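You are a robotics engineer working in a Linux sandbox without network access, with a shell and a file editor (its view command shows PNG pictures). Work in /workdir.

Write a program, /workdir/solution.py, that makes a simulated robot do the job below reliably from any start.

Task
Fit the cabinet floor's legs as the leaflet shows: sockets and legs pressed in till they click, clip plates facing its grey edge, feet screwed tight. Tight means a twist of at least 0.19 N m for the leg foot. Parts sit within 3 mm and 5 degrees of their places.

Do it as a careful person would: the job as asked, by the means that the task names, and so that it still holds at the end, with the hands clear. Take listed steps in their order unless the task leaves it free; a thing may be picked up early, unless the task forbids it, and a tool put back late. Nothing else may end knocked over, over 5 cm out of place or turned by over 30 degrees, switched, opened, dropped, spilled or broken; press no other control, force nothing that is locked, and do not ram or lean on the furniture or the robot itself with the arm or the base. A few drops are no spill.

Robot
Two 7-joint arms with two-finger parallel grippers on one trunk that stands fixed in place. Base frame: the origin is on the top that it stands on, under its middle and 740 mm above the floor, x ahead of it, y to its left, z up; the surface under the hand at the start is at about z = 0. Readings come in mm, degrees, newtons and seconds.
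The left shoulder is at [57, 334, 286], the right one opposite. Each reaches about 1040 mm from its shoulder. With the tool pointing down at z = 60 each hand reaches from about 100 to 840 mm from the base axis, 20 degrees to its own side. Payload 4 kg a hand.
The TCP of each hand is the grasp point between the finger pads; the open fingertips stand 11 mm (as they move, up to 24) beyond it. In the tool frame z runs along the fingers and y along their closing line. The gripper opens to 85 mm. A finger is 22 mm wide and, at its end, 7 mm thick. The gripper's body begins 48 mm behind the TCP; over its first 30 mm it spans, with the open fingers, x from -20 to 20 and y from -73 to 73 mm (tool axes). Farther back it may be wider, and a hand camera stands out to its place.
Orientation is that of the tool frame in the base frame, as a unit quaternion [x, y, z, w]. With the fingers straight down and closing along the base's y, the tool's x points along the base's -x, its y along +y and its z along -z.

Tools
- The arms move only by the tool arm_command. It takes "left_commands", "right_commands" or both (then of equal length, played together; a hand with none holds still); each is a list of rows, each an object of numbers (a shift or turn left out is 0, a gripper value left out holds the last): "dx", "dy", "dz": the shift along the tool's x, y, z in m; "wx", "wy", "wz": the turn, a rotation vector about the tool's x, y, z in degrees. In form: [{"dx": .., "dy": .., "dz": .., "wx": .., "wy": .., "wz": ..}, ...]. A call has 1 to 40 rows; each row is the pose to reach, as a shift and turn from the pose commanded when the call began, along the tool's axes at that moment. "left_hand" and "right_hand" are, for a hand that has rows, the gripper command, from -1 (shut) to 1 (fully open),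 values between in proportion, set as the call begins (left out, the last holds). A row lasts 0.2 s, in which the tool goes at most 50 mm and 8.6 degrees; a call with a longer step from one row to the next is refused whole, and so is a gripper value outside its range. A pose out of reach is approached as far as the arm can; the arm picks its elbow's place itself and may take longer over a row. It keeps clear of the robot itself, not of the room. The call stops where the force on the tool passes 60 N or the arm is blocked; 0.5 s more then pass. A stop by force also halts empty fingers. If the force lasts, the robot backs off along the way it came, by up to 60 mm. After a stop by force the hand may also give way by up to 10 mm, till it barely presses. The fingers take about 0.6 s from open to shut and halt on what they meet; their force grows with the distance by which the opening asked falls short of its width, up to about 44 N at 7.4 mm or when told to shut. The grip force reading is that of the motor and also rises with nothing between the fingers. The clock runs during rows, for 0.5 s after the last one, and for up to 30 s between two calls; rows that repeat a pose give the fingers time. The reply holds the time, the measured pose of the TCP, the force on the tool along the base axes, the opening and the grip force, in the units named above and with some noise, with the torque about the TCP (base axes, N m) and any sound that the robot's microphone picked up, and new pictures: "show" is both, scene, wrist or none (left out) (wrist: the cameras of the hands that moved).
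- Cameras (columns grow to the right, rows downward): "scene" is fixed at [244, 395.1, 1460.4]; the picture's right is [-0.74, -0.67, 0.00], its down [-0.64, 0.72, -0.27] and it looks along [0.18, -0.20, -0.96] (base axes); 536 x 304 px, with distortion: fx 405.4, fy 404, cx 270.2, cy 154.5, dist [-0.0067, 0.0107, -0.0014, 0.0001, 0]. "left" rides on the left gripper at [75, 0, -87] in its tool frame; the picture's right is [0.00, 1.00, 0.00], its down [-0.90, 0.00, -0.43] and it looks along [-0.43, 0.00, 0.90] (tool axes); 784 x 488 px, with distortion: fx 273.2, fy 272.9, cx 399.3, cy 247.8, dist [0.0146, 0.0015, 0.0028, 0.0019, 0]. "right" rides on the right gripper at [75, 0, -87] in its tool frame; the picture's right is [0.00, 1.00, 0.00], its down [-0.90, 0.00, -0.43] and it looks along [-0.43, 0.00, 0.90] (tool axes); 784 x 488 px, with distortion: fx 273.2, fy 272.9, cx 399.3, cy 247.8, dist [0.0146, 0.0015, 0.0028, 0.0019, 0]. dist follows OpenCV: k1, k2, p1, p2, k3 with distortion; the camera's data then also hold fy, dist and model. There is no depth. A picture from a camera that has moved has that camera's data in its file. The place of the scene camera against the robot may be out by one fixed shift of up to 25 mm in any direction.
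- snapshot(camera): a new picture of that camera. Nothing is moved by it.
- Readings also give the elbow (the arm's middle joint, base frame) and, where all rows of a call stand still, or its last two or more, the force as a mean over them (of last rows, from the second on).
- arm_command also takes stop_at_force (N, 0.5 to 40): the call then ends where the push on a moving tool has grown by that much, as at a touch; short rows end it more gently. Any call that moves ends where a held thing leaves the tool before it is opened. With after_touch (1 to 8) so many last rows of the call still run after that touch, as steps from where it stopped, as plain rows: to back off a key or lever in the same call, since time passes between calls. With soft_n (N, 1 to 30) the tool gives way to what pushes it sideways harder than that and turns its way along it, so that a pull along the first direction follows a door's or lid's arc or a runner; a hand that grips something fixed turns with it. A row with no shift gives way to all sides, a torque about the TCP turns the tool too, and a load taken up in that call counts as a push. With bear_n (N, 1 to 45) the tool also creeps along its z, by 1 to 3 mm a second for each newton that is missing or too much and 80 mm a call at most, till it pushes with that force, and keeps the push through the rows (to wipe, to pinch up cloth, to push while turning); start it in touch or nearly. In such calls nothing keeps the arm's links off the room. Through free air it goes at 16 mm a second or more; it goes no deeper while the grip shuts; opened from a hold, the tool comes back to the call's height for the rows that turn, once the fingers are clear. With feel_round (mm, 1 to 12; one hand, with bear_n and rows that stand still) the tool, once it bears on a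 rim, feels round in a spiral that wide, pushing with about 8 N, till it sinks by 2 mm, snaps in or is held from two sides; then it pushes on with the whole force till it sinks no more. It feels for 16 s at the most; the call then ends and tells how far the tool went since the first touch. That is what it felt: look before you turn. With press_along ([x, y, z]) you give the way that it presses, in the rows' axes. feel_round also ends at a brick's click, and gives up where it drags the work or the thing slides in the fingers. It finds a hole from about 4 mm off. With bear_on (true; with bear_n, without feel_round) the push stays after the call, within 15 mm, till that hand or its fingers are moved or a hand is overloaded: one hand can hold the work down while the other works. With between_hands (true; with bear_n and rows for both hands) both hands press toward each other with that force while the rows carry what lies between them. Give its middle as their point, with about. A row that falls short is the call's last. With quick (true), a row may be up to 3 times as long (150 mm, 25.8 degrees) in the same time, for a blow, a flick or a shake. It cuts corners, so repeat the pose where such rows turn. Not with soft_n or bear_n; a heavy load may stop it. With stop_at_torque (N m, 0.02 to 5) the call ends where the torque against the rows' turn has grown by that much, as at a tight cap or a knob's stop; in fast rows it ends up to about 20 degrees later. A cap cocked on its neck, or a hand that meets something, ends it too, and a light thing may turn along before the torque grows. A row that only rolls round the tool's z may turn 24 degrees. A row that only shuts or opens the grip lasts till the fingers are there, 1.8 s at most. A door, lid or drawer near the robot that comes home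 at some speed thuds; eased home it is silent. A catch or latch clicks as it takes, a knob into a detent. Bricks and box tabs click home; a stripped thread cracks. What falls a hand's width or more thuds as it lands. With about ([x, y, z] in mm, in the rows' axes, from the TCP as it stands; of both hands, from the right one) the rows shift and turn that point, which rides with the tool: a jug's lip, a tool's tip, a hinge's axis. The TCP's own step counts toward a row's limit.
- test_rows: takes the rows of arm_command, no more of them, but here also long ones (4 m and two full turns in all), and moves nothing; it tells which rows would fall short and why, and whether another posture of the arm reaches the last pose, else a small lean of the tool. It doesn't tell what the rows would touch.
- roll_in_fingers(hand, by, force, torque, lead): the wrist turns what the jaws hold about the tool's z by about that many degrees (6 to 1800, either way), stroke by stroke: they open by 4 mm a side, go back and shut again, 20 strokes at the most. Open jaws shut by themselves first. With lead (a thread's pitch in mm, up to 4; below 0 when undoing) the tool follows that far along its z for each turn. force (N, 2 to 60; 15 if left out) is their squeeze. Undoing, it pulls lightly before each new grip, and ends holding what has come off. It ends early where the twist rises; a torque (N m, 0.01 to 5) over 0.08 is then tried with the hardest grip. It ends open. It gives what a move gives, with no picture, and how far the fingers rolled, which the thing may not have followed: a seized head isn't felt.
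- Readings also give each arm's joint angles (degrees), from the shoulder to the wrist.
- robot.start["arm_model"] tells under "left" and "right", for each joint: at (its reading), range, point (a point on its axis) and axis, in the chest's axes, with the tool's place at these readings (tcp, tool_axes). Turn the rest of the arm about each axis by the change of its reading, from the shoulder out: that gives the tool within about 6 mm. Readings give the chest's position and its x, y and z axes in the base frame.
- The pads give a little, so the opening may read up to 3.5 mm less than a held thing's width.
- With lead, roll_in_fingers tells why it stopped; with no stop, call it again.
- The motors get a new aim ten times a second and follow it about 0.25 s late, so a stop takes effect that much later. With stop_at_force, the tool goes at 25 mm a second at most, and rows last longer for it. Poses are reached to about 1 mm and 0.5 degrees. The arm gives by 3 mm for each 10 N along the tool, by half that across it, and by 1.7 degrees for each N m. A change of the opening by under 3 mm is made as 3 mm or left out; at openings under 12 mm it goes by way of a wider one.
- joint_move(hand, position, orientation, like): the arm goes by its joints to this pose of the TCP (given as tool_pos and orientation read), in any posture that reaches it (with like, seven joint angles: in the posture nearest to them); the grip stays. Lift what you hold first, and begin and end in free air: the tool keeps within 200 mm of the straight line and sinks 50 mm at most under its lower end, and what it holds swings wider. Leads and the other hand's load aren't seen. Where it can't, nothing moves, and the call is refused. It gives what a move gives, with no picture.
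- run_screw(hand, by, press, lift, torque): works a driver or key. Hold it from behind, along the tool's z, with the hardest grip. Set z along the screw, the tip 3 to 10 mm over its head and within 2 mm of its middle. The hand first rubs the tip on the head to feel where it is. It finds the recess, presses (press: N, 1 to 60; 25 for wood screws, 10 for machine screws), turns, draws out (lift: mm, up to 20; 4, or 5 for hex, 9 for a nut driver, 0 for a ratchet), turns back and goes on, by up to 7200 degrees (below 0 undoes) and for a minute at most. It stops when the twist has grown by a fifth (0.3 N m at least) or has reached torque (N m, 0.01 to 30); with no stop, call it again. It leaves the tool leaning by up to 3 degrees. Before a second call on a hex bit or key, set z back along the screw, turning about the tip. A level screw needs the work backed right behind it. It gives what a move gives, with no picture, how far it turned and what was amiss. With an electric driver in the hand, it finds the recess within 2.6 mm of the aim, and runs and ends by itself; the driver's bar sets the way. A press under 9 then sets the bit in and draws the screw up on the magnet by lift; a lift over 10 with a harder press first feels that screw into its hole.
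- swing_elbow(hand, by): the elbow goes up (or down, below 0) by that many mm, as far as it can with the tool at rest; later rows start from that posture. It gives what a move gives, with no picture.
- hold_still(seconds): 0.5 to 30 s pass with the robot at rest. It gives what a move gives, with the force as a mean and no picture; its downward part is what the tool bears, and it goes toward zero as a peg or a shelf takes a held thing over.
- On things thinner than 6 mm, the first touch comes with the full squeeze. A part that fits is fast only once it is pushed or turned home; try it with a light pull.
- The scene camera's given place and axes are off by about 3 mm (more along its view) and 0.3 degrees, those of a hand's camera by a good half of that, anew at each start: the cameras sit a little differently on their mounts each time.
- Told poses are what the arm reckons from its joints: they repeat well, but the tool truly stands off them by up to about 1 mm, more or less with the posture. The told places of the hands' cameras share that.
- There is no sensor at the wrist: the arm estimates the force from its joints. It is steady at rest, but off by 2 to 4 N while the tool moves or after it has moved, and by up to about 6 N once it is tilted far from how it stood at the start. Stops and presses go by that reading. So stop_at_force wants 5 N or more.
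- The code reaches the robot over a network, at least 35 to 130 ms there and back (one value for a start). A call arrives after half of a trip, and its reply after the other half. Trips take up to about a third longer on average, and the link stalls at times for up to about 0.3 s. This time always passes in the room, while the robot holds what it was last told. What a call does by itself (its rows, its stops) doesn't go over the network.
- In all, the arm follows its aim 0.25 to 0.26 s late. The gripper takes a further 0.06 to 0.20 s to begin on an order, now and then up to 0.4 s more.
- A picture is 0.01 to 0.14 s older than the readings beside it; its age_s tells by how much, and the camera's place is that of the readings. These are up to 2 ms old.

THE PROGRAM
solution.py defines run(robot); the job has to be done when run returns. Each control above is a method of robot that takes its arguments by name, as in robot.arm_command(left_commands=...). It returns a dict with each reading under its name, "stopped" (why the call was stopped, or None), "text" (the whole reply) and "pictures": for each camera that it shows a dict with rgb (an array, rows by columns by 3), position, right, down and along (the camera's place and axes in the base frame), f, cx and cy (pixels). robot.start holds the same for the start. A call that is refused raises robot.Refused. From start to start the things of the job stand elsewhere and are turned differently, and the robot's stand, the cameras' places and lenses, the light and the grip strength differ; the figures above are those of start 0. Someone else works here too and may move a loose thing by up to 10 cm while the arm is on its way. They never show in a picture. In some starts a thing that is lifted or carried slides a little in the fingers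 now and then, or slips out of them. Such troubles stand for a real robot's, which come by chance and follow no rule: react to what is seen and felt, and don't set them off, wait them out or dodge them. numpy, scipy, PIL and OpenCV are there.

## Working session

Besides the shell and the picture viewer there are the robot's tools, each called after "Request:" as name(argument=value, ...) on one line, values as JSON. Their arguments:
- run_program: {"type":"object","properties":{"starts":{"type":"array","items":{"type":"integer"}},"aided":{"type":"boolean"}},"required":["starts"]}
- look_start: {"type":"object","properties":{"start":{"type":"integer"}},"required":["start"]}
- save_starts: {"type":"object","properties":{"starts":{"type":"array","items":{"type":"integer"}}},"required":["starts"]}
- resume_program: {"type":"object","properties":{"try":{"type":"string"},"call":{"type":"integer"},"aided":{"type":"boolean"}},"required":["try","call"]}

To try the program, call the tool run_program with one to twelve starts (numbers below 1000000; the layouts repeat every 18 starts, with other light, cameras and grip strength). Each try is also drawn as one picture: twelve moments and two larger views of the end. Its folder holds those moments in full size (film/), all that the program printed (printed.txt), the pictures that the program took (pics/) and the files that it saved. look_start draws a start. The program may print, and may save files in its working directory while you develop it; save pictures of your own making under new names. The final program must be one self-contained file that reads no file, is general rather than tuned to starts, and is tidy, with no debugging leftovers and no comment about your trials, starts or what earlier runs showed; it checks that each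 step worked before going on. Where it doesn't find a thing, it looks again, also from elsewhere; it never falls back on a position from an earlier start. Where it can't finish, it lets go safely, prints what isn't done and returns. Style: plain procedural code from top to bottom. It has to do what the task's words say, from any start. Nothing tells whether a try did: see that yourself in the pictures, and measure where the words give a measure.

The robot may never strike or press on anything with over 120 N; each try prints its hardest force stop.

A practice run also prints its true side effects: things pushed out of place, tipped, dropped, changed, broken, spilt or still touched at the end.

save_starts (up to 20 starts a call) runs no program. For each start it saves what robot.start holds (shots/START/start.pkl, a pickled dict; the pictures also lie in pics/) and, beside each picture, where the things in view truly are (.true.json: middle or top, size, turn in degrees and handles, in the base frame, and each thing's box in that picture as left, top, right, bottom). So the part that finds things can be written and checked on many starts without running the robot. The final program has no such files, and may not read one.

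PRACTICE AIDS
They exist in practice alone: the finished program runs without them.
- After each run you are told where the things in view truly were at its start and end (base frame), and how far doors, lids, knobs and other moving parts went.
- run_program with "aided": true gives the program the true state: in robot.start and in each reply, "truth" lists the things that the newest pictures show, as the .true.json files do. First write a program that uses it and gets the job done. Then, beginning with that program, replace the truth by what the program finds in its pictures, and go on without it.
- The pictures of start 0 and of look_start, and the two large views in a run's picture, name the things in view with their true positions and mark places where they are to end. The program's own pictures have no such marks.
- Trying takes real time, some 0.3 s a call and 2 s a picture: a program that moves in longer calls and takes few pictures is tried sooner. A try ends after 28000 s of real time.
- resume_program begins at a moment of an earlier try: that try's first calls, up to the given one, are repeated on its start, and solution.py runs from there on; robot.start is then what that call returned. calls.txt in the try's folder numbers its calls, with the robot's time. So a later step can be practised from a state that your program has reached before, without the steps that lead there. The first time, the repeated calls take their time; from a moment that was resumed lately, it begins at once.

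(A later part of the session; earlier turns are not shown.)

```bash
cd /workdir && cat src/f_look.py
```

```text
# ---------------------------------------------------------------- looking round

def plainly_seen(cell, camera, points):
    """At which of these points on the table a part would show whole and from high enough."""
    eye = camera["pose"][:3, 3]
    corners = points[:, None] * [1, 1, 0] + grid([-35, 35], [-35, 35], 20).reshape(-1, 3)
    fitted = [part for part in cell["parts"] if part["hole"] is not None]
    return in_view(cell, camera, corners, 8.0, fitted).all(1) & (length(points - eye) < 1.5 * eye[2])


def look_at(cell, points, weights, distance, hands=HANDS):
    """Take a hand to where its camera sees most of these points; gives that hand, or None."""
    random, count, views = cell["random"], 240, []
    bearings = random.uniform(0, 360, count)
    tools = (turn(2, bearings) @ turn(1, 180 + 32 * random.uniform(0, 1, count) ** 2)
             @ turn(2, random.uniform(0, 360, count)) @ shift(0, 0, -distance))
    aims = points[random.choice(len(points), (count, 2), p=weights / weights.sum())]
    tools[:, :3, 3] += aims[:, 0] + np.clip((aims[:, 1] - aims[:, 0]) / 2, -120, 120)
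    for hand in hands:
        other, camera = HANDS[hand == "left"], cell["cameras"][hand]
        numbers, joints, costs = postures(cell, hand, tools[:, None], (0,))
        fixed = np.vstack([MAST, robot_spheres(cell, other, cell["rest"][other])])
        free = clearance(cell, hand, joints[:, 0], load_spheres(cell, hand), floor=60.0) > 35
        for number, posture, cost in list(zip(numbers[free], joints[free, 0], costs[free]))[:70]:
            spheres = np.vstack([fixed, robot_spheres(cell, hand, posture)])
            gain = weights @ plainly_seen(cell, dict(camera, pose=tools[number] @ camera["pose"], spheres=spheres), points)
            cost += 0.3 * travel_cost(joints_now(cell, hand), posture) + 40 * (cell["busy"] not in (hand, None))
            views.append((gain / (250 + cost), hand, posture))
    for gain, hand, posture in sorted(views, key=lambda view: -view[0])[:4]:
        if gain > 0 and go_to(cell, hand, posture):
            return hand
    return None


def board_points(cell, back=0.0, side=0.0):
    """Points on the table under the board, and that far behind it and to its sides."""
    xs, ys = np.arange(BOARD_X[0] - back, BOARD_X[1] + 1, 38), np.linspace(BOARD_Y[0] - side, BOARD_Y[1] + side, 11)
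    return carry(cell["board"], grid(xs, ys, 0).reshape(-1, 3))


def locate_board(cell):
    """Find the board from high above, which of its edges is the grey one, and the leaflet behind it.

    Gives the hand that looked and its picture, or nothing.
    """
    front_known = cell["leaflet"] is not None
    if cell["board"] is None:
        cell["board"] = (find_board(cell, take_picture(cell, "scene"), (400, 50)) + [shift(350, 80)])[0]
    for attempt in range(10):
        points = board_points(cell, 230.0 * (front_known and cell["leaflet"] is None), 40.0 + 30 * attempt)
        hand = look_at(cell, points, np.ones(len(points)), 390)
        if hand is None:
            continue
        picture = take_picture(cell, hand)
        poses = find_board(cell, picture, cell["board"][:3, 3])
        if not poses:
            continue
        merits = [pose[:3, 0] @ cell["board"][:3, 0] if front_known else front_merit(cell, picture, pose) for pose in poses]
        move_board(cell, poses[int(np.argmax(merits))])
        if refit_board(cell, picture) and abs(merits[0] - merits[1]) > 0.15:
            front_known = True
            if cell["leaflet"] is None:
                cell["leaflet"] = find_leaflet(cell, picture)
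            if cell["leaflet"] is not None:
                return hand, picture
    return None, None


def calibrate(cell, hand):
    """Find how a hand's camera truly sits, from the board seen with the hand turned three ways."""
    points, views = board_points(cell), []
    if look_at(cell, points, np.exp(-(length(points - points.mean(0)) / 90) ** 2), 200, (hand,)) is None:
        return
    posture = joints_now(cell, hand)
    for roll in np.array([125.0, 0.0, -125.0]) * (1 if posture[6] > 0 else -1):
        posture[6] = roll
        if clearance(cell, hand, posture, load_spheres(cell, hand))[0] > 20 and go_to(cell, hand, posture):
            views.append(take_picture(cell, hand))
    if len(views) < 2 or not refit_board(cell, views[0]):
        return
    for _ in range(2):
        motion, mount, share = fit_edges([(picture, board_edges(cell, picture)) for picture in views], cell["board"],
                                         (2.5, 2.5, 0.3, 0.1, 0.1, 0.3), (1.5, 1.5, 2.5, 0.25, 0.25, 0.25))
        if share > 0.6:
            moved = motion @ cell["board"]
            move_board(cell, shift(*moved[:2, 3]) @ turn(2, heading(moved[:, 0])))
            cell["mount"][hand] = cell["mount"][hand] @ mount
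            for picture in views:
                picture["pose"] = picture["pose"] @ mount


def loose_parts(cell, kind=None):
    return [part for part in cell["parts"] if part["hole"] is None and kind in (None, part["kind"])]


def forget(cell, part):
    cell["parts"] = [other for other in cell["parts"] if other is not part]


def search_anew(cell, near):
    """All of the table counts as not yet seen, and most of all what is near this point."""
    points = carry(cell["board"], grid(np.arange(-400, 401, 50), np.arange(-700, 701, 50), 0).reshape(-1, 3))
    reach = np.min([length(points - arm["points"][0] * [1, 1, 0]) for arm in cell["arms"].values()], axis=0)
    cell["unseen"] = points[(reach > 70) & (reach < 1000) & (leaflet_distance(cell, points) > 10)
                            & (wall_distance(cell, points) > 0)]
    cell["focus"] = np.array(near)


def note_parts(cell, picture, near, half):
    """Bring what is known of the loose parts round a place up to what this picture shows."""
    used = [part["kind"] for part in all_parts(cell) if part["hole"] is not None or "in_hand" in part]
    found = find_parts(cell, picture, near, half, [kind for kind in PLACES if used.count(kind) < len(PLACES[kind])])
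    for part in loose_parts(cell):
        place = middle(part)
        new = min(found, key=lambda new: length(middle(new) - place), default=None)
        apart = np.inf if new is None else length(middle(new) - place)
        if apart < 8 and part["range"] < new["range"] - 80:
            found = [other for other in found if other is not new]
        elif apart < 35:
            forget(cell, part)
        elif np.abs(place - near)[:2].max() < half - 40 and plainly_seen(cell, picture, place[None])[0]:
            forget(cell, part)
            search_anew(cell, place)
    cell["parts"] += found
    unseen = cell["unseen"]
    cell["unseen"] = unseen[~(plainly_seen(cell, picture, unseen) & (np.abs(unseen - near)[:, :2].max(1) < half - 40))]


def find_missing(cell):
    """Look over the table till all parts are known, or no place is left to look at."""
    for _ in range(12):
        known = [part["kind"] for part in all_parts(cell)]
        if len(cell["unseen"]) == 0 or all(known.count(kind) >= len(PLACES[kind]) for kind in PLACES):
            return
        hand = look_at(cell, cell["unseen"], 1 / (1 + (length(cell["unseen"] - cell["focus"]) / 330) ** 4), 340)
        if hand is None:
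            break
        picture = take_picture(cell, hand)
        refit_board(cell, picture)
        note_parts(cell, picture, picture["pose"][:3, 3], 560)
    cell["unseen"] = cell["unseen"][:0]
```

```bash
cd /workdir && cat src/g_task.py
```

```text
# ---------------------------------------------------------------- picking up and putting in

def grips(kind, upside_down=False):
    """The ways to hold a part, the best first: how awkward each is, the tool's pose in the part's frame, the width held.

    The fingers always close across the part's axis; the tool leans from that axis.
    """
    width, low, depth = (UPSIDE_DOWN_GRIPS if upside_down else GRIPS)[kind]
    own = shift(0, 0, SHAPES[kind][-1][2]) @ turn(0, 180) if upside_down else np.eye(4)
    holds, ways = [(0, own @ shift(0, 0, low), width)], []
    if kind == "leg":
        holds.append((200, own @ shift(0, 0, 3), width))
    if kind == "clip":
        holds = [(30 * (about % 180 > 0), turn(2, about) @ holds[0][1], width) for about in (0, 180, 25, -25, 155, -155)]
        holds += [(40, shift(PLATE_FACE - CLIP_LENGTH / 2, 0, low) @ turn(2, about), CLIP_LENGTH) for about in (90, -90)]
    for cost, hold, width in holds:
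        for lean in (0, 15, 30, 45, 60, 90, 110, 130):
            rise = depth * abs(np.cos(np.radians(lean))) + 11 * np.sin(np.radians(lean))
            ways += [(cost + 4 * abs(lean - 45 * (kind == "leg")),
                      hold @ shift(0, 0, rise) @ turn(1, 180 + signed) @ shift(0, 0, depth - finger_tip(width)), width)
                     for signed in {lean, -lean}]
    return sorted(ways, key=lambda way: way[0])


def alike(kind, pose, step=15):
    """The poses in which a part fills the same room, with its y level."""
    return pose @ turn(2, np.arange(0, 360, 360 if kind == "clip" else step if abs(pose[2, 2]) > 0.9 else 180))


def nearest_tool(cell, hand, tools):
    """Of these poses, the one turned most like the tool, and by how much it differs."""
    traces = (tools[:, :3, :3] * tool_now(cell, hand)[:3, :3]).sum((1, 2))
    return tools[np.argmax(traces)], np.degrees(np.arccos(np.clip((traces.max() - 1) / 2, -1, 1)))


def approach(tools):
    """For grasping poses, the stacks that lead to them from over the part and lift it."""
    tools = tools[tools[:, 2, 2] < -0.45]
    stacks = np.stack([tools] * 4, axis=1)
    back = UP - tools[:, :3, 2]
    stacks[:, :3, :3, 3] += np.array([85, 35, 0])[:, None] * (back / length(back)[:, None])[:, None]
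    stacks[:, 3, 2, 3] += 75
    return stacks


def place_of(cell, hole, height):
    return cell["board"] @ shift(*HOLES[hole], height)


def stacked_in(cell, hole):
    return [part for part in cell["parts"] if hole is not None and part["hole"] == hole]


def goals_for(cell, kind, holes):
    """Where a part may go, by preference: to a hole, or else onto the board to be taken anew.

    Each goal is a hole or None, the part's poses there, and how high over them to begin.
    """
    meets, _, home = HEIGHTS[kind]
    choices = [[(hole, alike(kind, place_of(cell, hole, home)), meets - home + 50) for hole in holes]]
    spots = [cell["board"] @ shift(0, y, BOARD_TOP) for y in (0, -45, 45)]
    taken = [middle(part) for part in loose_parts(cell)]
    spots = [spot for spot in spots if not any(30 < length(place - spot[:3, 3]) < 90 for place in taken)]
    for tilt in TILTS[kind][:2]:
        poses = [(spot @ turn(2, np.arange(0, 360, 15)))[:, None] @ alike(kind, resting(kind, tilt), 180) for spot in spots]
        choices.append([(None, np.reshape(some, (-1, 4, 4)), 80.0) for some in poses])
    return choices


def plan_put(cell, hand, goals, in_hand, width):
    """The easiest of these goals for a part held so: its cost, the stack, its first joints, the goal."""
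    plans = [(np.inf, None, None, None)]
    for goal in goals:
        tools = goal[1] @ np.linalg.inv(in_hand)
        tools = tools[tools[:, 2, 2] < -0.45]
        stacks = np.stack([shift(0, 0, goal[2]) @ tools, tools], axis=1)
        plans.append(best_posture(cell, hand, stacks, hand_spheres(width + 16), stacked_in(cell, goal[0])) + (goal,))
    return min(plans, key=lambda plan: plan[0])


def plan_pick(cell, kind, holes):
    """Choose a part, a hand and a grip that also suit where the part has to go."""
    ways = sorted([(part,) + way for part in loose_parts(cell, kind) for way in grips(kind, part["pose"][2, 2] < -0.9)],
                  key=lambda way: way[1])
    for goals in goals_for(cell, kind, holes):
        best, puts = (np.inf,), {}
        for part, awkward, grip, width in ways:
            for hand in HANDS if best[0] > awkward + 60 else ():
                key = (hand, grip.tobytes())
                if puts.get(key) == np.inf:
                    continue
                stacks = approach(alike(kind, part["pose"]) @ grip)
                cost, _, joints = best_posture(cell, hand, stacks, hand_spheres(width + 16), [part])
                if awkward + cost < best[0]:
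                    if key not in puts:
                        puts[key] = plan_put(cell, hand, goals, np.linalg.inv(grip), width)[0]
                    best = min(best, (awkward + cost + puts[key], hand, part, grip, width, joints), key=lambda plan: plan[0])
        if best[0] < np.inf:
            return best[1:]
    return None


def free_along(cell, hand, stack, skip):
    """Whether the hand has room at these poses, the arm keeping the posture that it has."""
    now = joints_now(cell, hand)
    joints = arm_joints(cell["arms"][hand], stack, now[2] * cell["arms"][hand]["sense"][2],
                        np.sign(now[5] * cell["arms"][hand]["sense"][5]))
    spheres = hand_spheres(cell["now"][hand + "_finger_gap"])
    return np.isfinite(joints).all() and clearance(cell, hand, joints, spheres, skip).min() > -2


def pick_up(cell, hand, part, grip, width, joints):
    """Look at a part from close by, take it and lift it; tells whether it is in the hand."""
    kind, expected = part["kind"], middle(part)
    if not go_to(cell, hand, joints):
        return False
    set_gap(cell, hand, width + 16)
    picture = take_picture(cell, hand)
    refit_board(cell, picture)
    forget(cell, part)
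    note_parts(cell, picture, expected, 220)
    part = min(loose_parts(cell, kind), key=lambda seen: length(middle(seen) - expected), default=None)
    if part is None or length(middle(part) - expected) > 15:
        search_anew(cell, expected)
        return False
    grasp, turned = nearest_tool(cell, hand, alike(kind, part["pose"]) @ grip)
    stacks = approach(grasp[None])
    if turned > 15 or not free_along(cell, hand, stacks[0], [part]):
        return False
    over, near, _, lifted = stacks[0]
    if go_straight(cell, hand, shift(*(near[:3, 3] - over[:3, 3]) * 0.3) @ over) and go_straight(
            cell, hand, grasp, 5.0, stop_at_force=10):
        lying = abs(part["pose"][2, 2]) < 0.9
        spread = (1.5, 1.5, 0.6, 0, 0, 2 * (lying or kind == "clip"))
        pose, share = refit_part(cell, take_picture(cell, hand), part, shift(*middle(part)), spread)
        if share > 0.45 and abs(set_gap(cell, hand, 0) - width) < 4.5:
            forget(cell, part)
            part["in_hand"] = gripped(np.linalg.inv(tool_now(cell, hand)) @ pose, grip)
            part["width"], part["misses"], cell["held"][hand] = width, 0, part
            go_straight(cell, hand, lifted)
            return still_held(cell, hand)
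        set_gap(cell, hand, width + 16)
    go_straight(cell, hand, over)
    part["range"] = np.inf
    return False


def gripped(in_hand, grip):
    """The closing fingers bring a part midway between them, with its axis along their faces."""
    axis = in_hand[:3, 2]
    flat = axis * [1, 0, 1] / length(axis * [1, 0, 1])
    turned = nudge(np.r_[0, 0, 0, np.degrees(np.cross(axis, flat))]) @ in_hand
    turned[:3, 3] = in_hand[0, 3], np.linalg.inv(grip)[1, 3], in_hand[2, 3]
    return turned


def still_held(cell, hand):
    """Whether the fingers still hold their part; if not, it has to be looked for, lying any way up."""
    part = cell["held"][hand]
    if cell["now"][hand + "_finger_gap"] > part["width"] - 6:
        return True
    print("a %s slipped out of the fingers" % part["kind"])
    cell["held"][hand] = None
    cell["dropped"].add(part["kind"])
    search_anew(cell, tool_now(cell, hand)[:3, 3] * [1, 1, 0])
    return False


def check_hold(cell, hand, picture):
    """See whether the part has slid or turned in the fingers."""
    part, tool = cell["held"][hand], tool_now(cell, hand)
    seen = dict(part, pose=tool @ part["in_hand"])
    pose, share = refit_part(cell, picture, seen, tool, (3, 0.3, 4, 0, 4, 3 * (part["kind"] == "clip")))
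    change = np.linalg.inv(seen["pose"]) @ pose
    if share > 0.45 and (length(change[:3, 3]) > 1.5 or Rotation.from_matrix(change[:3, :3]).magnitude() > np.radians(2)):
        part["in_hand"] = np.linalg.inv(tool) @ pose


def lower_face(cell, hand):
    return (tool_now(cell, hand) @ cell["held"][hand]["in_hand"])[2, 3]


def insert(cell, hand, seat):
    """Lower a part into or onto what takes it, feeling round if it lands on the rim; tells whether it is in."""
    kind = cell["held"][hand]["kind"]
    meets, loose, home = HEIGHTS[kind]
    if not go_exactly(cell, hand, shift(0, 0, meets + 6 - home) @ seat):
        return False
    free = push_now(cell, hand)
    go_up(cell, hand, loose - 6 - lower_face(cell, hand), 2.0, stop_at_force=8)
    if still_held(cell, hand) and lower_face(cell, hand) > (meets + loose) / 2:
        send(cell, "arm_command", **{hand + "_commands": [{}, {}]}, bear_n=8, feel_round=5,
             press_along=(-tool_now(cell, hand)[2, :3]).tolist())
        for _ in range(5):
            if push_now(cell, hand) - free > 4:
                go_up(cell, hand, (push_now(cell, hand) - free) / 2.5)
        cell["aim"][hand] = tool_now(cell, hand)
        if loose + 3 < lower_face(cell, hand) < meets - 3:
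            go_up(cell, hand, loose - 6 - lower_face(cell, hand), 2.0, stop_at_force=8)
    if cell["held"][hand] is None or not still_held(cell, hand) or lower_face(cell, hand) > (meets + loose) / 2:
        return False
    if kind == "clip":
        go_up(cell, hand, home - 10 - lower_face(cell, hand), 3.0, stop_at_force=26)
    return True


def let_go(cell, hand, hole, pose):
    part = cell["held"][hand]
    set_gap(cell, hand, part["width"] + 16)
    cell["held"][hand] = None
    cell["parts"].append({"kind": part["kind"], "pose": pose, "hole": hole, "home": False, "range": np.inf})
    go_up(cell, hand, 90)


def put_down(cell, hand, holes):
    """Take what the hand holds to one of these holes, or else onto the board; tells whether it let go."""
    part = cell["held"][hand]
    kind = part["kind"]
    for goals in goals_for(cell, kind, holes if part["misses"] < 3 else ()):
        _, stack, joints, goal = plan_put(cell, hand, goals, part["in_hand"], part["width"])
        if goal is not None:
            break
    part["misses"] += 1
    arrived = goal is not None and go_to(cell, hand, joints)
    if not still_held(cell, hand) or not arrived:
        return False
    hole, poses, _ = goal
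    before, picture = cell["board"], take_picture(cell, hand)
    check_hold(cell, hand, picture)
    if not refit_board(cell, picture):
        locate_board(cell)
        return False
    poses = cell["board"] @ np.linalg.inv(before) @ poses
    seat, turned = nearest_tool(cell, hand, poses @ np.linalg.inv(part["in_hand"]))
    if turned > 12 or not free_along(cell, hand, seat[None], stacked_in(cell, hole)):
        return False
    if hole is None:
        go_straight(cell, hand, shift(0, 0, 12) @ seat)
        go_up(cell, hand, -22, 2.0, stop_at_force=8)
        let_go(cell, hand, None, seat @ part["in_hand"])
        return True
    cell["heard"] = ""
    if insert(cell, hand, seat):
        let_go(cell, hand, hole, place_of(cell, hole, HEIGHTS[kind][1]))
        return True
    go_up(cell, hand, 50)
    return False


# ---------------------------------------------------------------- pressing and screwing home

def stand_over(cell, part, gap, height, hands=HANDS):
    """Bring a hand upright over a fitted part, as the board now lies; gives the hand and its pose at that height."""
    def tools():
        return place_of(cell, part["hole"], height) @ turn(2, np.arange(0, 360, 15)) @ turn(1, 180)

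    over = max(HEIGHTS[part["kind"]][0] + SHAPES[part["kind"]][-1][2] + 45 - height, 45)
    stacks = np.stack([shift(0, 0, over) @ tools(), tools()], axis=1)
    plans = [best_posture(cell, hand, stacks, hand_spheres(gap), stacked_in(cell, part["hole"])) + (hand,) for hand in hands]
    cost, _, joints, hand = min(plans, key=lambda plan: plan[0])
    if cost == np.inf or not go_to(cell, hand, joints):
        return None, None
    if not refit_board(cell, take_picture(cell, hand)):
        locate_board(cell)
        return None, None
    set_gap(cell, hand, gap)
    return hand, nearest_tool(cell, hand, tools())[0]


def press_home(cell, part):
    """Press a part with the fingertips till it clicks, or a clip till it sits on the socket."""
    kind = part["kind"]
    meets, loose, home = HEIGHTS[kind]
    if kind != "clip" and "snap" in cell["heard"]:
        return True
    hand, seat = stand_over(cell, part, PRESS_GAPS[kind], home + SHAPES[kind][-1][2] + finger_tip(PRESS_GAPS[kind]))
    if hand is None:
        return False

    def proud():
        return tool_now(cell, hand)[2, 3] - seat[2, 3]

    go_exactly(cell, hand, shift(0, 0, 50 if kind == "clip" else meets - home + 4) @ seat)
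    free = push_now(cell, hand)
    touched = not go_up(cell, hand, -proud() - 8, 3.0, stop_at_force=8)
    if not touched or not -4 < proud() < loose - home + 6:
        go_up(cell, hand, 90)
        forget(cell, part)
        cell["dropped"].add(kind)
        search_anew(cell, seat[:3, 3] * [1, 1, 0])
        return False
    pressed = False
    for _ in range(30):
        push = push_now(cell, hand) - free
        pressed = proud() < 2.0 and push > 30 if kind == "clip" else "snap" in cell["heard"]
        if pressed or push > 50 or not go_up(cell, hand, -np.clip((52 - push) / 4, 1.5, 6.0), 3.0, rest=1):
            break
    go_straight(cell, hand, shift(0, 0, 85 if kind == "clip" else 50) @ seat)
    return pressed


def screwing_room(cell, hand, part):
    """The least room for an arm as it turns a foot, its elbow swinging to either side."""
    tools = place_of(cell, part["hole"], HEIGHTS["foot"][2]) @ turn(2, np.arange(0, 360, 30)) @ grips("foot")[0][1]
    joints = np.vstack([arm_joints(cell["arms"][hand], tools, swivel, 1) for swivel in (-60, 0, 60)])
    if not (joint_room(cell["arms"][hand], joints * [1, 1, 1, 1, 1, 1, 0]) > 3).all():
        return -np.inf
    return clearance(cell, hand, joints, hand_spheres(70), stacked_in(cell, part["hole"])).min()


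def screw_home(cell, part):
    """Run a foot down its thread till the twist rises, and see that it is down."""
    _, loose, home = HEIGHTS["foot"]
    rooms = {hand: min(screwing_room(cell, hand, part), 25) for hand in HANDS}
    height = part["pose"][2, 3] + grips("foot")[0][1][2, 3]
    hand, grasp = stand_over(cell, part, 70, height, [hand for hand in HANDS if rooms[hand] == max(rooms.values())])
    if hand is None:
        return False
    go_exactly(cell, hand, shift(0, 0, 28) @ grasp)
    tight = False
    if go_straight(cell, hand, grasp, 5.0, stop_at_force=10) and abs(set_gap(cell, hand, 45) - GRIPS["foot"][0]) < 4.5:
        for _ in range(4):
            stopped = send(cell, "roll_in_fingers", hand=hand, by=1300, force=20, torque=TWIST, lead=PITCH)["stopped"]
            if stopped:
                tight = "twist" in stopped
                break
        cell["aim"][hand] = tool_now(cell, hand)
    set_gap(cell, hand, 70)
    go_up(cell, hand, 60)
    picture = take_picture(cell, hand)
    refit_board(cell, picture)
    part["pose"] = place_of(cell, part["hole"], home if tight else loose)
    pose, share = refit_part(cell, picture, part, part["pose"], (0.4, 0.4, 4, 0, 0, 0))
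    part["pose"] = place_of(cell, part["hole"], np.clip(pose[2, 3], home, loose))
    return tight and share > 0.45 and pose[2, 3] < home + 3


# ---------------------------------------------------------------- the job

def fit_all(cell, kind):
    """One of the leaflet's steps; gives the holes at which it is not done."""
    while True:
        placed = [part for part in cell["parts"] if part["kind"] == kind and part["hole"] is not None]
        loose = [part for part in placed if not part["home"]]
        holes = [hole for hole in PLACES[kind] if hole not in [part["hole"] for part in placed]]
        holding = [hand for hand in HANDS if cell["held"][hand] is not None]
        cell["rounds"] += 1
        if not (holes or loose) or cell["setbacks"] > 10 or cell["rounds"] > 120:
            return holes + [part["hole"] for part in loose]
        if loose:
            part = loose[0]
            done = part["home"] = screw_home(cell, part) if kind == "foot" else press_home(cell, part)
            if done:
                part["pose"], cell["setbacks"] = place_of(cell, part["hole"], HEIGHTS[kind][2]), 0
        elif holding:
            done = put_down(cell, holding[0], holes)
        else:
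            find_missing(cell)
            plan = plan_pick(cell, kind, holes)
            done = plan is not None and pick_up(cell, *plan)
            if plan is None:
                cell["dropped"].add(kind)
                search_anew(cell, cell["board"][:3, 3])
        cell["setbacks"] += not done


def begin(robot):
    start = robot.start
    cell = {"robot": robot, "now": dict(start), "heard": "", "random": np.random.default_rng(0), "busy": None,
            "arms": {hand: arm_geometry(start, hand) for hand in HANDS}, "held": dict.fromkeys(HANDS),
            "mount": {name: np.eye(4) for name in HANDS + ("scene",)}, "cameras": {}, "aim": {}, "rest": {},
            "board": None, "leaflet": None, "parts": [], "dropped": set(), "setbacks": 0, "rounds": 0}
    for hand in HANDS:
        camera, tool = camera_of(start["pictures"][hand]), tool_now(cell, hand)
        cell["cameras"][hand], cell["aim"][hand] = dict(camera, pose=np.linalg.inv(tool) @ camera["pose"]), tool
        go_up(cell, hand, max(LEAFLET_RISE + 95 - tool[2, 3], 1))
        cell["rest"][hand] = joints_now(cell, hand)
    return cell


def do_job(cell):
    for kind in PLACES:
        undone = fit_all(cell, kind)
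        if undone:
            print("not done: the %s at %d of the holes, and the leaflet's later steps" % (kind, len(undone)))
            break
    else:
        print("done: sockets, legs, clips and feet are fitted")
    for side in HANDS:
        for _ in range(3):
            if cell["held"][side] is not None:
                put_down(cell, side, ())
    if cell["busy"] is not None:
        go_to(cell, cell["busy"], rest_posture(cell, cell["busy"]))


def run(robot):
    cell = begin(robot)
    hand, picture = locate_board(cell)
    if hand is None:
        print("not done: the board or the leaflet was not found, so nothing is fitted")
        return
    search_anew(cell, cell["board"][:3, 3])
    note_parts(cell, picture, picture["pose"][:3, 3], 560)
    for side in (hand, HANDS[hand == "left"]):
        fold_away(cell, side)
    for side in HANDS:
        calibrate(cell, side)
    do_job(cell)
```

```bash
cd /workdir && cat dev/mk.py && cat dev/logwrap.py 2>/dev/null; ls dev tmp runs; cat dev/lg.sh; cat dev/replay.py; cat dev/lib.py | head -80
```

```text
import sys,os,base64,glob
# mk.py [extra.py] [run_folder call]
src=''.join(open('/workdir/src/'+n).read() for n in sorted(os.listdir('/workdir/src')) if n.endswith('.py'))
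args=sys.argv[1:]
if args==['final']: open('/workdir/solution.py','w').write(src); sys.exit()
src+='\n\n'+open('/workdir/dev/truth.py').read()+open('/workdir/dev/logwrap.py').read()
src+='\ndef _resumed(cell):\n    do_job(cell)\n'
extra=[a for a in args if a.endswith('.py')]; args=[a for a in args if not a.endswith('.py')]
if args:
    f=glob.glob('/workdir/runs/%s*/**/state_%04d.pkl'%(args[0],int(args[1])),recursive=True)[0]
    src+='\n_CALL=%d\n_STATE=%r\n'%(int(args[1]),base64.b64encode(open(f,'rb').read()))
for e in extra: src+='\n'+open(e).read()
open('/workdir/solution.py','w').write(src)


import pickle as _pk, time as _tm, sys as _sys, base64 as _b64, traceback as _tb
_L={'truth':None,'n':0}
def _say(*a): print(*a,file=_L['f'],flush=True)
def _r(v,n=1): return np.round(np.asarray(v,float),n).tolist()
class _Log:
    def __init__(s,r):
        s.r=r; s.start=r.start; s.Refused=r.Refused; _L['f']=open('log.txt','w'); s.t=_tm.time()
    def __getattr__(s,name):
        def call(**kw):
            hand=kw.get('hand') or kw.get('camera') or ('left' if 'left_commands' in kw else 'right')
            short={k:(np.round(v,0).astype(int).tolist() if k in('position','like') else round(v,2) if isinstance(v,float) else v) for k,v in kw.items() if not k.endswith('commands') and k not in('orientation','hand','camera','position','press_along','like')}
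            if name=='arm_command':
                rows=kw[hand+'_commands']; short['n']=len(rows); short['to']=[round(rows[-1].get(k,0)*(1000 if k[0]=='d' else 1),1) for k in('dx','dy','dz','wx','wy','wz')]
            try: r=getattr(s.r,name)(**kw)
            except s.Refused as e:
                _say('   REFUSED',name,hand,short,kw.get('like'),e); _L['n']+=0; raise
            _L['n']+=1
            if name=='snapshot':
                if r.get('truth'): _L['truth']=true_world(r['truth']['things'] if isinstance(r['truth'],dict) else r['truth'])
                _L['pics']=_L.get('pics',0)+1
                _say(_L['n'],'snap',hand); return r
            if name=='test_rows': return r
            extra=[l for l in r['text'].split('\n') if not l.startswith(('left_','right_','chest','time','left joints','right joints'))]
            off=''
            if name=='joint_move' and np.abs(np.array(kw['like'])-r[hand+'_joint angles']).max()>3: off='OFFPOSTURE'+str(_r(kw['like'],0))
            _say(_L['n'],'t%.0f'%r['time'],name[:5],hand[0],' '.join('%s=%s'%(k[:8],v) for k,v in short.items()),'->',r[hand+'_tool_pos'],'F',r[hand+'_ft_force'],'Tz',r[hand+'_wrist_torque'][2],'gap',r[hand+'_finger_gap'],'q',np.round(r[hand+'_joint angles']).astype(int).tolist(),off,[e.replace("the force on the tool changed by as much as was asked; the commanded pose now lies on the row's line, as far along as the tool got",'TOUCH') for e in extra] or '')
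            return r
        return call
def _desc(p):
    s='%s%s'%(p['kind'],_r(middle(p)))
    if abs(p['pose'][2,2])<0.99 or p['pose'][2,2]<0: s+=' tilt%.0f>%.0f'%(np.degrees(np.arccos(p['pose'][2,2])),heading(p['pose'][:,2]))
    elif p['kind']=='clip': s+=' yaw%.1f'%heading(p['pose'][:,0])
    if 'merit' in p: s+=' m%.2f'%p['merit']
    if _L['truth'] and _L['truth']['parts']:
        q,d,a=part_error(p,_L['truth']); s+=' err%s,%.0f%s'%(_r(d),a,'' if q['kind']==p['kind'] else ' WRONGKIND')
    return s
def _board(cell):
    b=cell['board']; s='board %s %.2f'%(_r(b[:2,3]),heading(b[:,0]))
    if _L['truth'] and 'board' in _L['truth']:
        t=_L['truth']['board']; s+=' err%s,%.1f'%(_r((b-t)[:2,3]),wrap(heading(b[:,0])-heading(t[:,0])))
    return s
def _hook(name,after=None,before=None):
    if name not in globals(): return
    f=globals()[name]
    def g(*a,**k):
        if before: before(*a,**k)
        t=_tm.process_time(); r=f(*a,**k)
        if after: after(r,*a,**k)
        return r
    globals()[name]=g
def _fit(r,*a,**k): _L['share']=r[2]
_hook('fit_edges',_fit)
_hook('refit_board',lambda r,cell,*a,**k:_say('   #',_board(cell),'share %.2f'%_L['share'],r))
_hook('front_merit',lambda r,cell,picture,pose:_say('   # front',_r(pose[:2,3]),_r(heading(pose[:,0])),'share %.2f merit %.2f'%(_L['share'],r)))
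_hook('blemish',lambda r,picture,part:_say('   #     blemish %.2f'%r,_desc(part)) if r>0 else None)
_hook('find_leaflet',lambda r,*a,**k:_say('   # leaflet',None if r is None else (_r(r[:2,3]),_r(heading(r[:,0]))),'share %.2f'%_L['share'],'true',(_r(_L['truth']['leaflet'][:2,3]),_r(heading(_L['truth']['leaflet'][:,0]))) if _L['truth'] and 'leaflet' in _L['truth'] else None))
_hook('find_parts',lambda r,*a,**k:[_say('   #   seen',_desc(p)) for p in r])
def _rp(r,cell,picture,part,*a,**k):
    if _sys._getframe(2).f_code.co_name!='find_parts': _say('   # refit',_sys._getframe(2).f_code.co_name,_desc(dict(part,pose=r[0])),'moved',_r(middle(dict(part,pose=r[0]))-middle(part)),'turned',_r(Rotation.from_matrix(r[0][:3,:3]@part['pose'][:3,:3].T).as_rotvec(degrees=True)),'share %.2f'%r[1])
_hook('refit_part',_rp)
_hook('calibrate',lambda r,cell,hand:_say('   # mount',hand,_r(cell['mount'][hand][:3,3],2),_r(Rotation.from_matrix(cell['mount'][hand][:3,:3]).as_rotvec(degrees=True),2),'share %.2f'%_L['share'],_board(cell)))
_hook('find_way',lambda r,*a:_say('   # NO WAY') if r is None else None)
def _state(cell,name='state'):
    _pk.dump({k:v for k,v in cell.items() if k not in('robot','now')}|{'_truth':_L['truth'],'_pic':_L.get('pics'),'now':{k:v for k,v in cell['now'].items() if k not in('pictures','truth')}},open(name+'_%04d.pkl'%_L['n'],'wb'))
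_hook('take_picture',lambda r,cell,name:_state(cell,'snap'))
def _step(name,tell):
    def before(cell,*a,**k):
        if name!='pick_up': _state(cell)
        _say('##',name,tell(cell,*a,**k))
    _hook(name,lambda r,cell,*a,**k:_say('## ->',name,'OK' if r else 'FAILED'),before)
_hook('find_missing',None,lambda cell:_state(cell))
_hook('plan_pick',lambda r,cell,kind,holes:_say('## NO PLAN',kind,holes,[_desc(p) for p in loose_parts(cell,kind)]) if r is None else None)
_step('pick_up',lambda cell,hand,part,grip,width,*a:'%s %s lean %.0f width %.0f'%(hand,_desc(part),np.degrees(np.arccos(-grip[2,2])),width))
_step('put_down',lambda cell,hand,holes:'%s %s %s'%(hand,cell['held'][hand]['kind'],holes))
_step('press_home',lambda cell,part:'%s hole %d'%(part['kind'],part['hole']))
_step('screw_home',lambda cell,part:'%s hole %d'%(part['kind'],part['hole']))
_hook('let_go',None,lambda cell,hand,hole,*a:_say('   # let go at',hole,'lower face %.1f'%lower_face(cell,hand)))
_run=run
def run(robot):
    w=_Log(robot)
    try:
        if globals().get('_STATE'):
            cell=_pk.loads(_b64.b64decode(_STATE)); cell['robot']=w; cell['now'].update(robot.start); _L['n']=_CALL
            _resumed(cell)
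        else: _run(w)
    except Exception:
        _say(_tb.format_exc()); print(_tb.format_exc()[-600:])
    _say('real time %.0f'%(_tm.time()-w.t))
dev:
camu.py
e1.py
e10.py
e11.py
e2.py
e3.py
e4.py
e5.py
e6.py
e6b.py
e7.py
e8.py
e9.py
exp_base.py
lg.sh
lib.py
logwrap.py
mk.py
mont.py
replay.py
st1.py
truth.py
why.py
x_survey.py

runs:
002_start1
003_start1
004_start1
005_start1
006_start1
007_start1
008_start1
009_start1
010_start1
011_start1
012_start1
013_start1
014_start1
015_start1
016_start1
017_start1
018_start1
019_start1
020_start1

tmp:
a.png
b.png
col.py
lay.png
lay.py
m.png
m0.png
m1.png
mont.py
p1.py
p2.py
r1.py
r2.py
r3.py
r4.py
sol_build.py
t1.py
v1.py
v2.py
v3.py
v4.py
#!/bin/bash
# lg.sh run from to : compact log
grep -v "joint\|snap \|blemish" /workdir/runs/$1*/log.txt | sed -E 's/ q \[[^]]*\]//; s/arm_c //; s/(left|right)_ha[a-z]*=/grip=/; s/n=1 to=\[0, 0, 0, 0, 0, 0\]//; s/, -?0\.[0-9], -?0\.[0-9], -?0\.[0-9]\] ->/] ->/; s/stopped in row [0-9]+ \((left|right) hand\): //; s/ Tz [-0-9.]+//' | cut -c1-${4:-220} | sed -n "$2,$3p"
exec(open('/workdir/dev/lib.py').read())
import re
def run_dir(run): return glob.glob('/workdir/runs/%s*'%run)[0]
def snaps(run):
    d=run_dir(run); pics=sorted([f for f in glob.glob(d+'/pics/*.png') if not os.path.basename(f).startswith('000')],key=lambda f:int(os.path.basename(f).split('_')[0]))
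    lines=open(d+'/log.txt').read().split('\n'); ctx={}; step=''
    for i,l in enumerate(lines):
        if l.startswith('## ') and not l.startswith('## ->'): step=l[3:]
        m=re.match(r'(\d+) snap',l)
        if m: ctx[int(m.group(1))]=(step,lines[i+1])
    for f,p in zip(sorted(glob.glob(d+'/snap_*.pkl')),pics):
        n=int(f[-8:-4]); yield n,f,p,ctx.get(n,('',''))
def load_snap(f,p):
    cell=pickle.load(open(f,'rb')); j=json.load(open(p[:-4]+'.json')); name=os.path.basename(p)[:-4].split('_')[1]
    shot=dict(j.get('camera',j) if isinstance(j.get('camera',j),dict) else j); shot['rgb']=cv2.imread(p)[:,:,::-1].copy()
    return cell,name,S.develop(cell,name,shot),shot
def overlay(shot,picture,edge_sets,crop=None,scale=2,gamma=0.6):
    maps=cv2.initUndistortRectifyMap(picture['lens'],np.array(shot['dist']),None,picture['lens'],picture['size'],cv2.CV_32FC1)
    im=cv2.remap(shot['rgb'][:,:,::-1],*maps,cv2.INTER_CUBIC); im=np.uint8(255*(im/255.)**gamma)
    im=cv2.resize(im,None,fx=scale,fy=scale,interpolation=cv2.INTER_CUBIC)
    for edges,c in edge_sets:
        for x,y in (project(picture,edges[:,0])+0.5)*scale-0.5: cv2.circle(im,(int(x*16),int(y*16)),12,c,-1,cv2.LINE_AA,4)
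    if crop: im=im[crop[1]*scale:crop[3]*scale,crop[0]*scale:crop[2]*scale]
    return im
def sheet(ims,cols,out):
    ims=ims+[ims[0]*0]*(-len(ims)%cols); cv2.imwrite(out,np.vstack([np.hstack(ims[i:i+cols]) for i in range(0,len(ims),cols)]))
import pickle, json, glob, sys, os, time
def build():
    src=''.join(open('/workdir/src/'+n).read() for n in sorted(os.listdir('/workdir/src')) if n.endswith('.py'))
    open('/workdir/tmp/sol_build.py','w').write(src)
    sys.path.insert(0,'/workdir/tmp'); sys.dont_write_bytecode=True
    import sol_build
    return sol_build
S=build()
globals().update({k:v for k,v in vars(S).items() if not k.startswith('__')})
exec(open('/workdir/dev/truth.py').read())
STARTS=[0,1,3,4,5,6,7,8,9,10,12,13,14,15,16,17]
def shot_cell(s,with_truth=True):
    st=pickle.load(open(f'/workdir/shots/{s}/start.pkl','rb'))
    things={}
    for c in('scene','left','right'):
        for t in json.load(open(f'/workdir/shots/{s}/pics/000_{c}.true.json'))['things']: things[(t['name'],tuple(t['centre']))]=t
    cell={'robot':None,'now':dict(st),'heard':'','arms':{h:arm_geometry(st,h) for h in HANDS},'held':{h:None for h in HANDS},'parts':[],'board':None,'leaflet':None,'dropped':set(),
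          'mount':{c:np.eye(4) for c in ('scene','left','right')},'random':np.random.default_rng(0),'busy':None,'setbacks':0}
    cell['rest']={h:joints_now(cell,h) for h in HANDS}
    truth=true_world(things.values())
    if with_truth: cell.update(truth)
    return cell,st,truth
```

```bash
cd /workdir && ls runs/020_start1 | head -30; cat runs/020_start1/printed.txt | head -50; dev/lg.sh 020 0 140 230
```

```text
calls.txt
film
film.png
log.txt
pics
printed.txt
snap_0003.pkl
snap_0005.pkl
snap_0011.pkl
snap_0014.pkl
snap_0017.pkl
snap_0022.pkl
snap_0025.pkl
snap_0028.pkl
snap_0030.pkl
snap_0033.pkl
snap_0036.pkl
snap_0040.pkl
snap_0046.pkl
snap_0061.pkl
snap_0064.pkl
snap_0069.pkl
snap_0075.pkl
snap_0087.pkl
snap_0090.pkl
snap_0095.pkl
snap_0104.pkl
snap_0107.pkl
snap_0112.pkl
snap_0120.pkl
a foot slipped out of the fingers
done: sockets, legs, clips and feet are fittedsed: -e expression #1, char 6: invalid usage of line address 0
```

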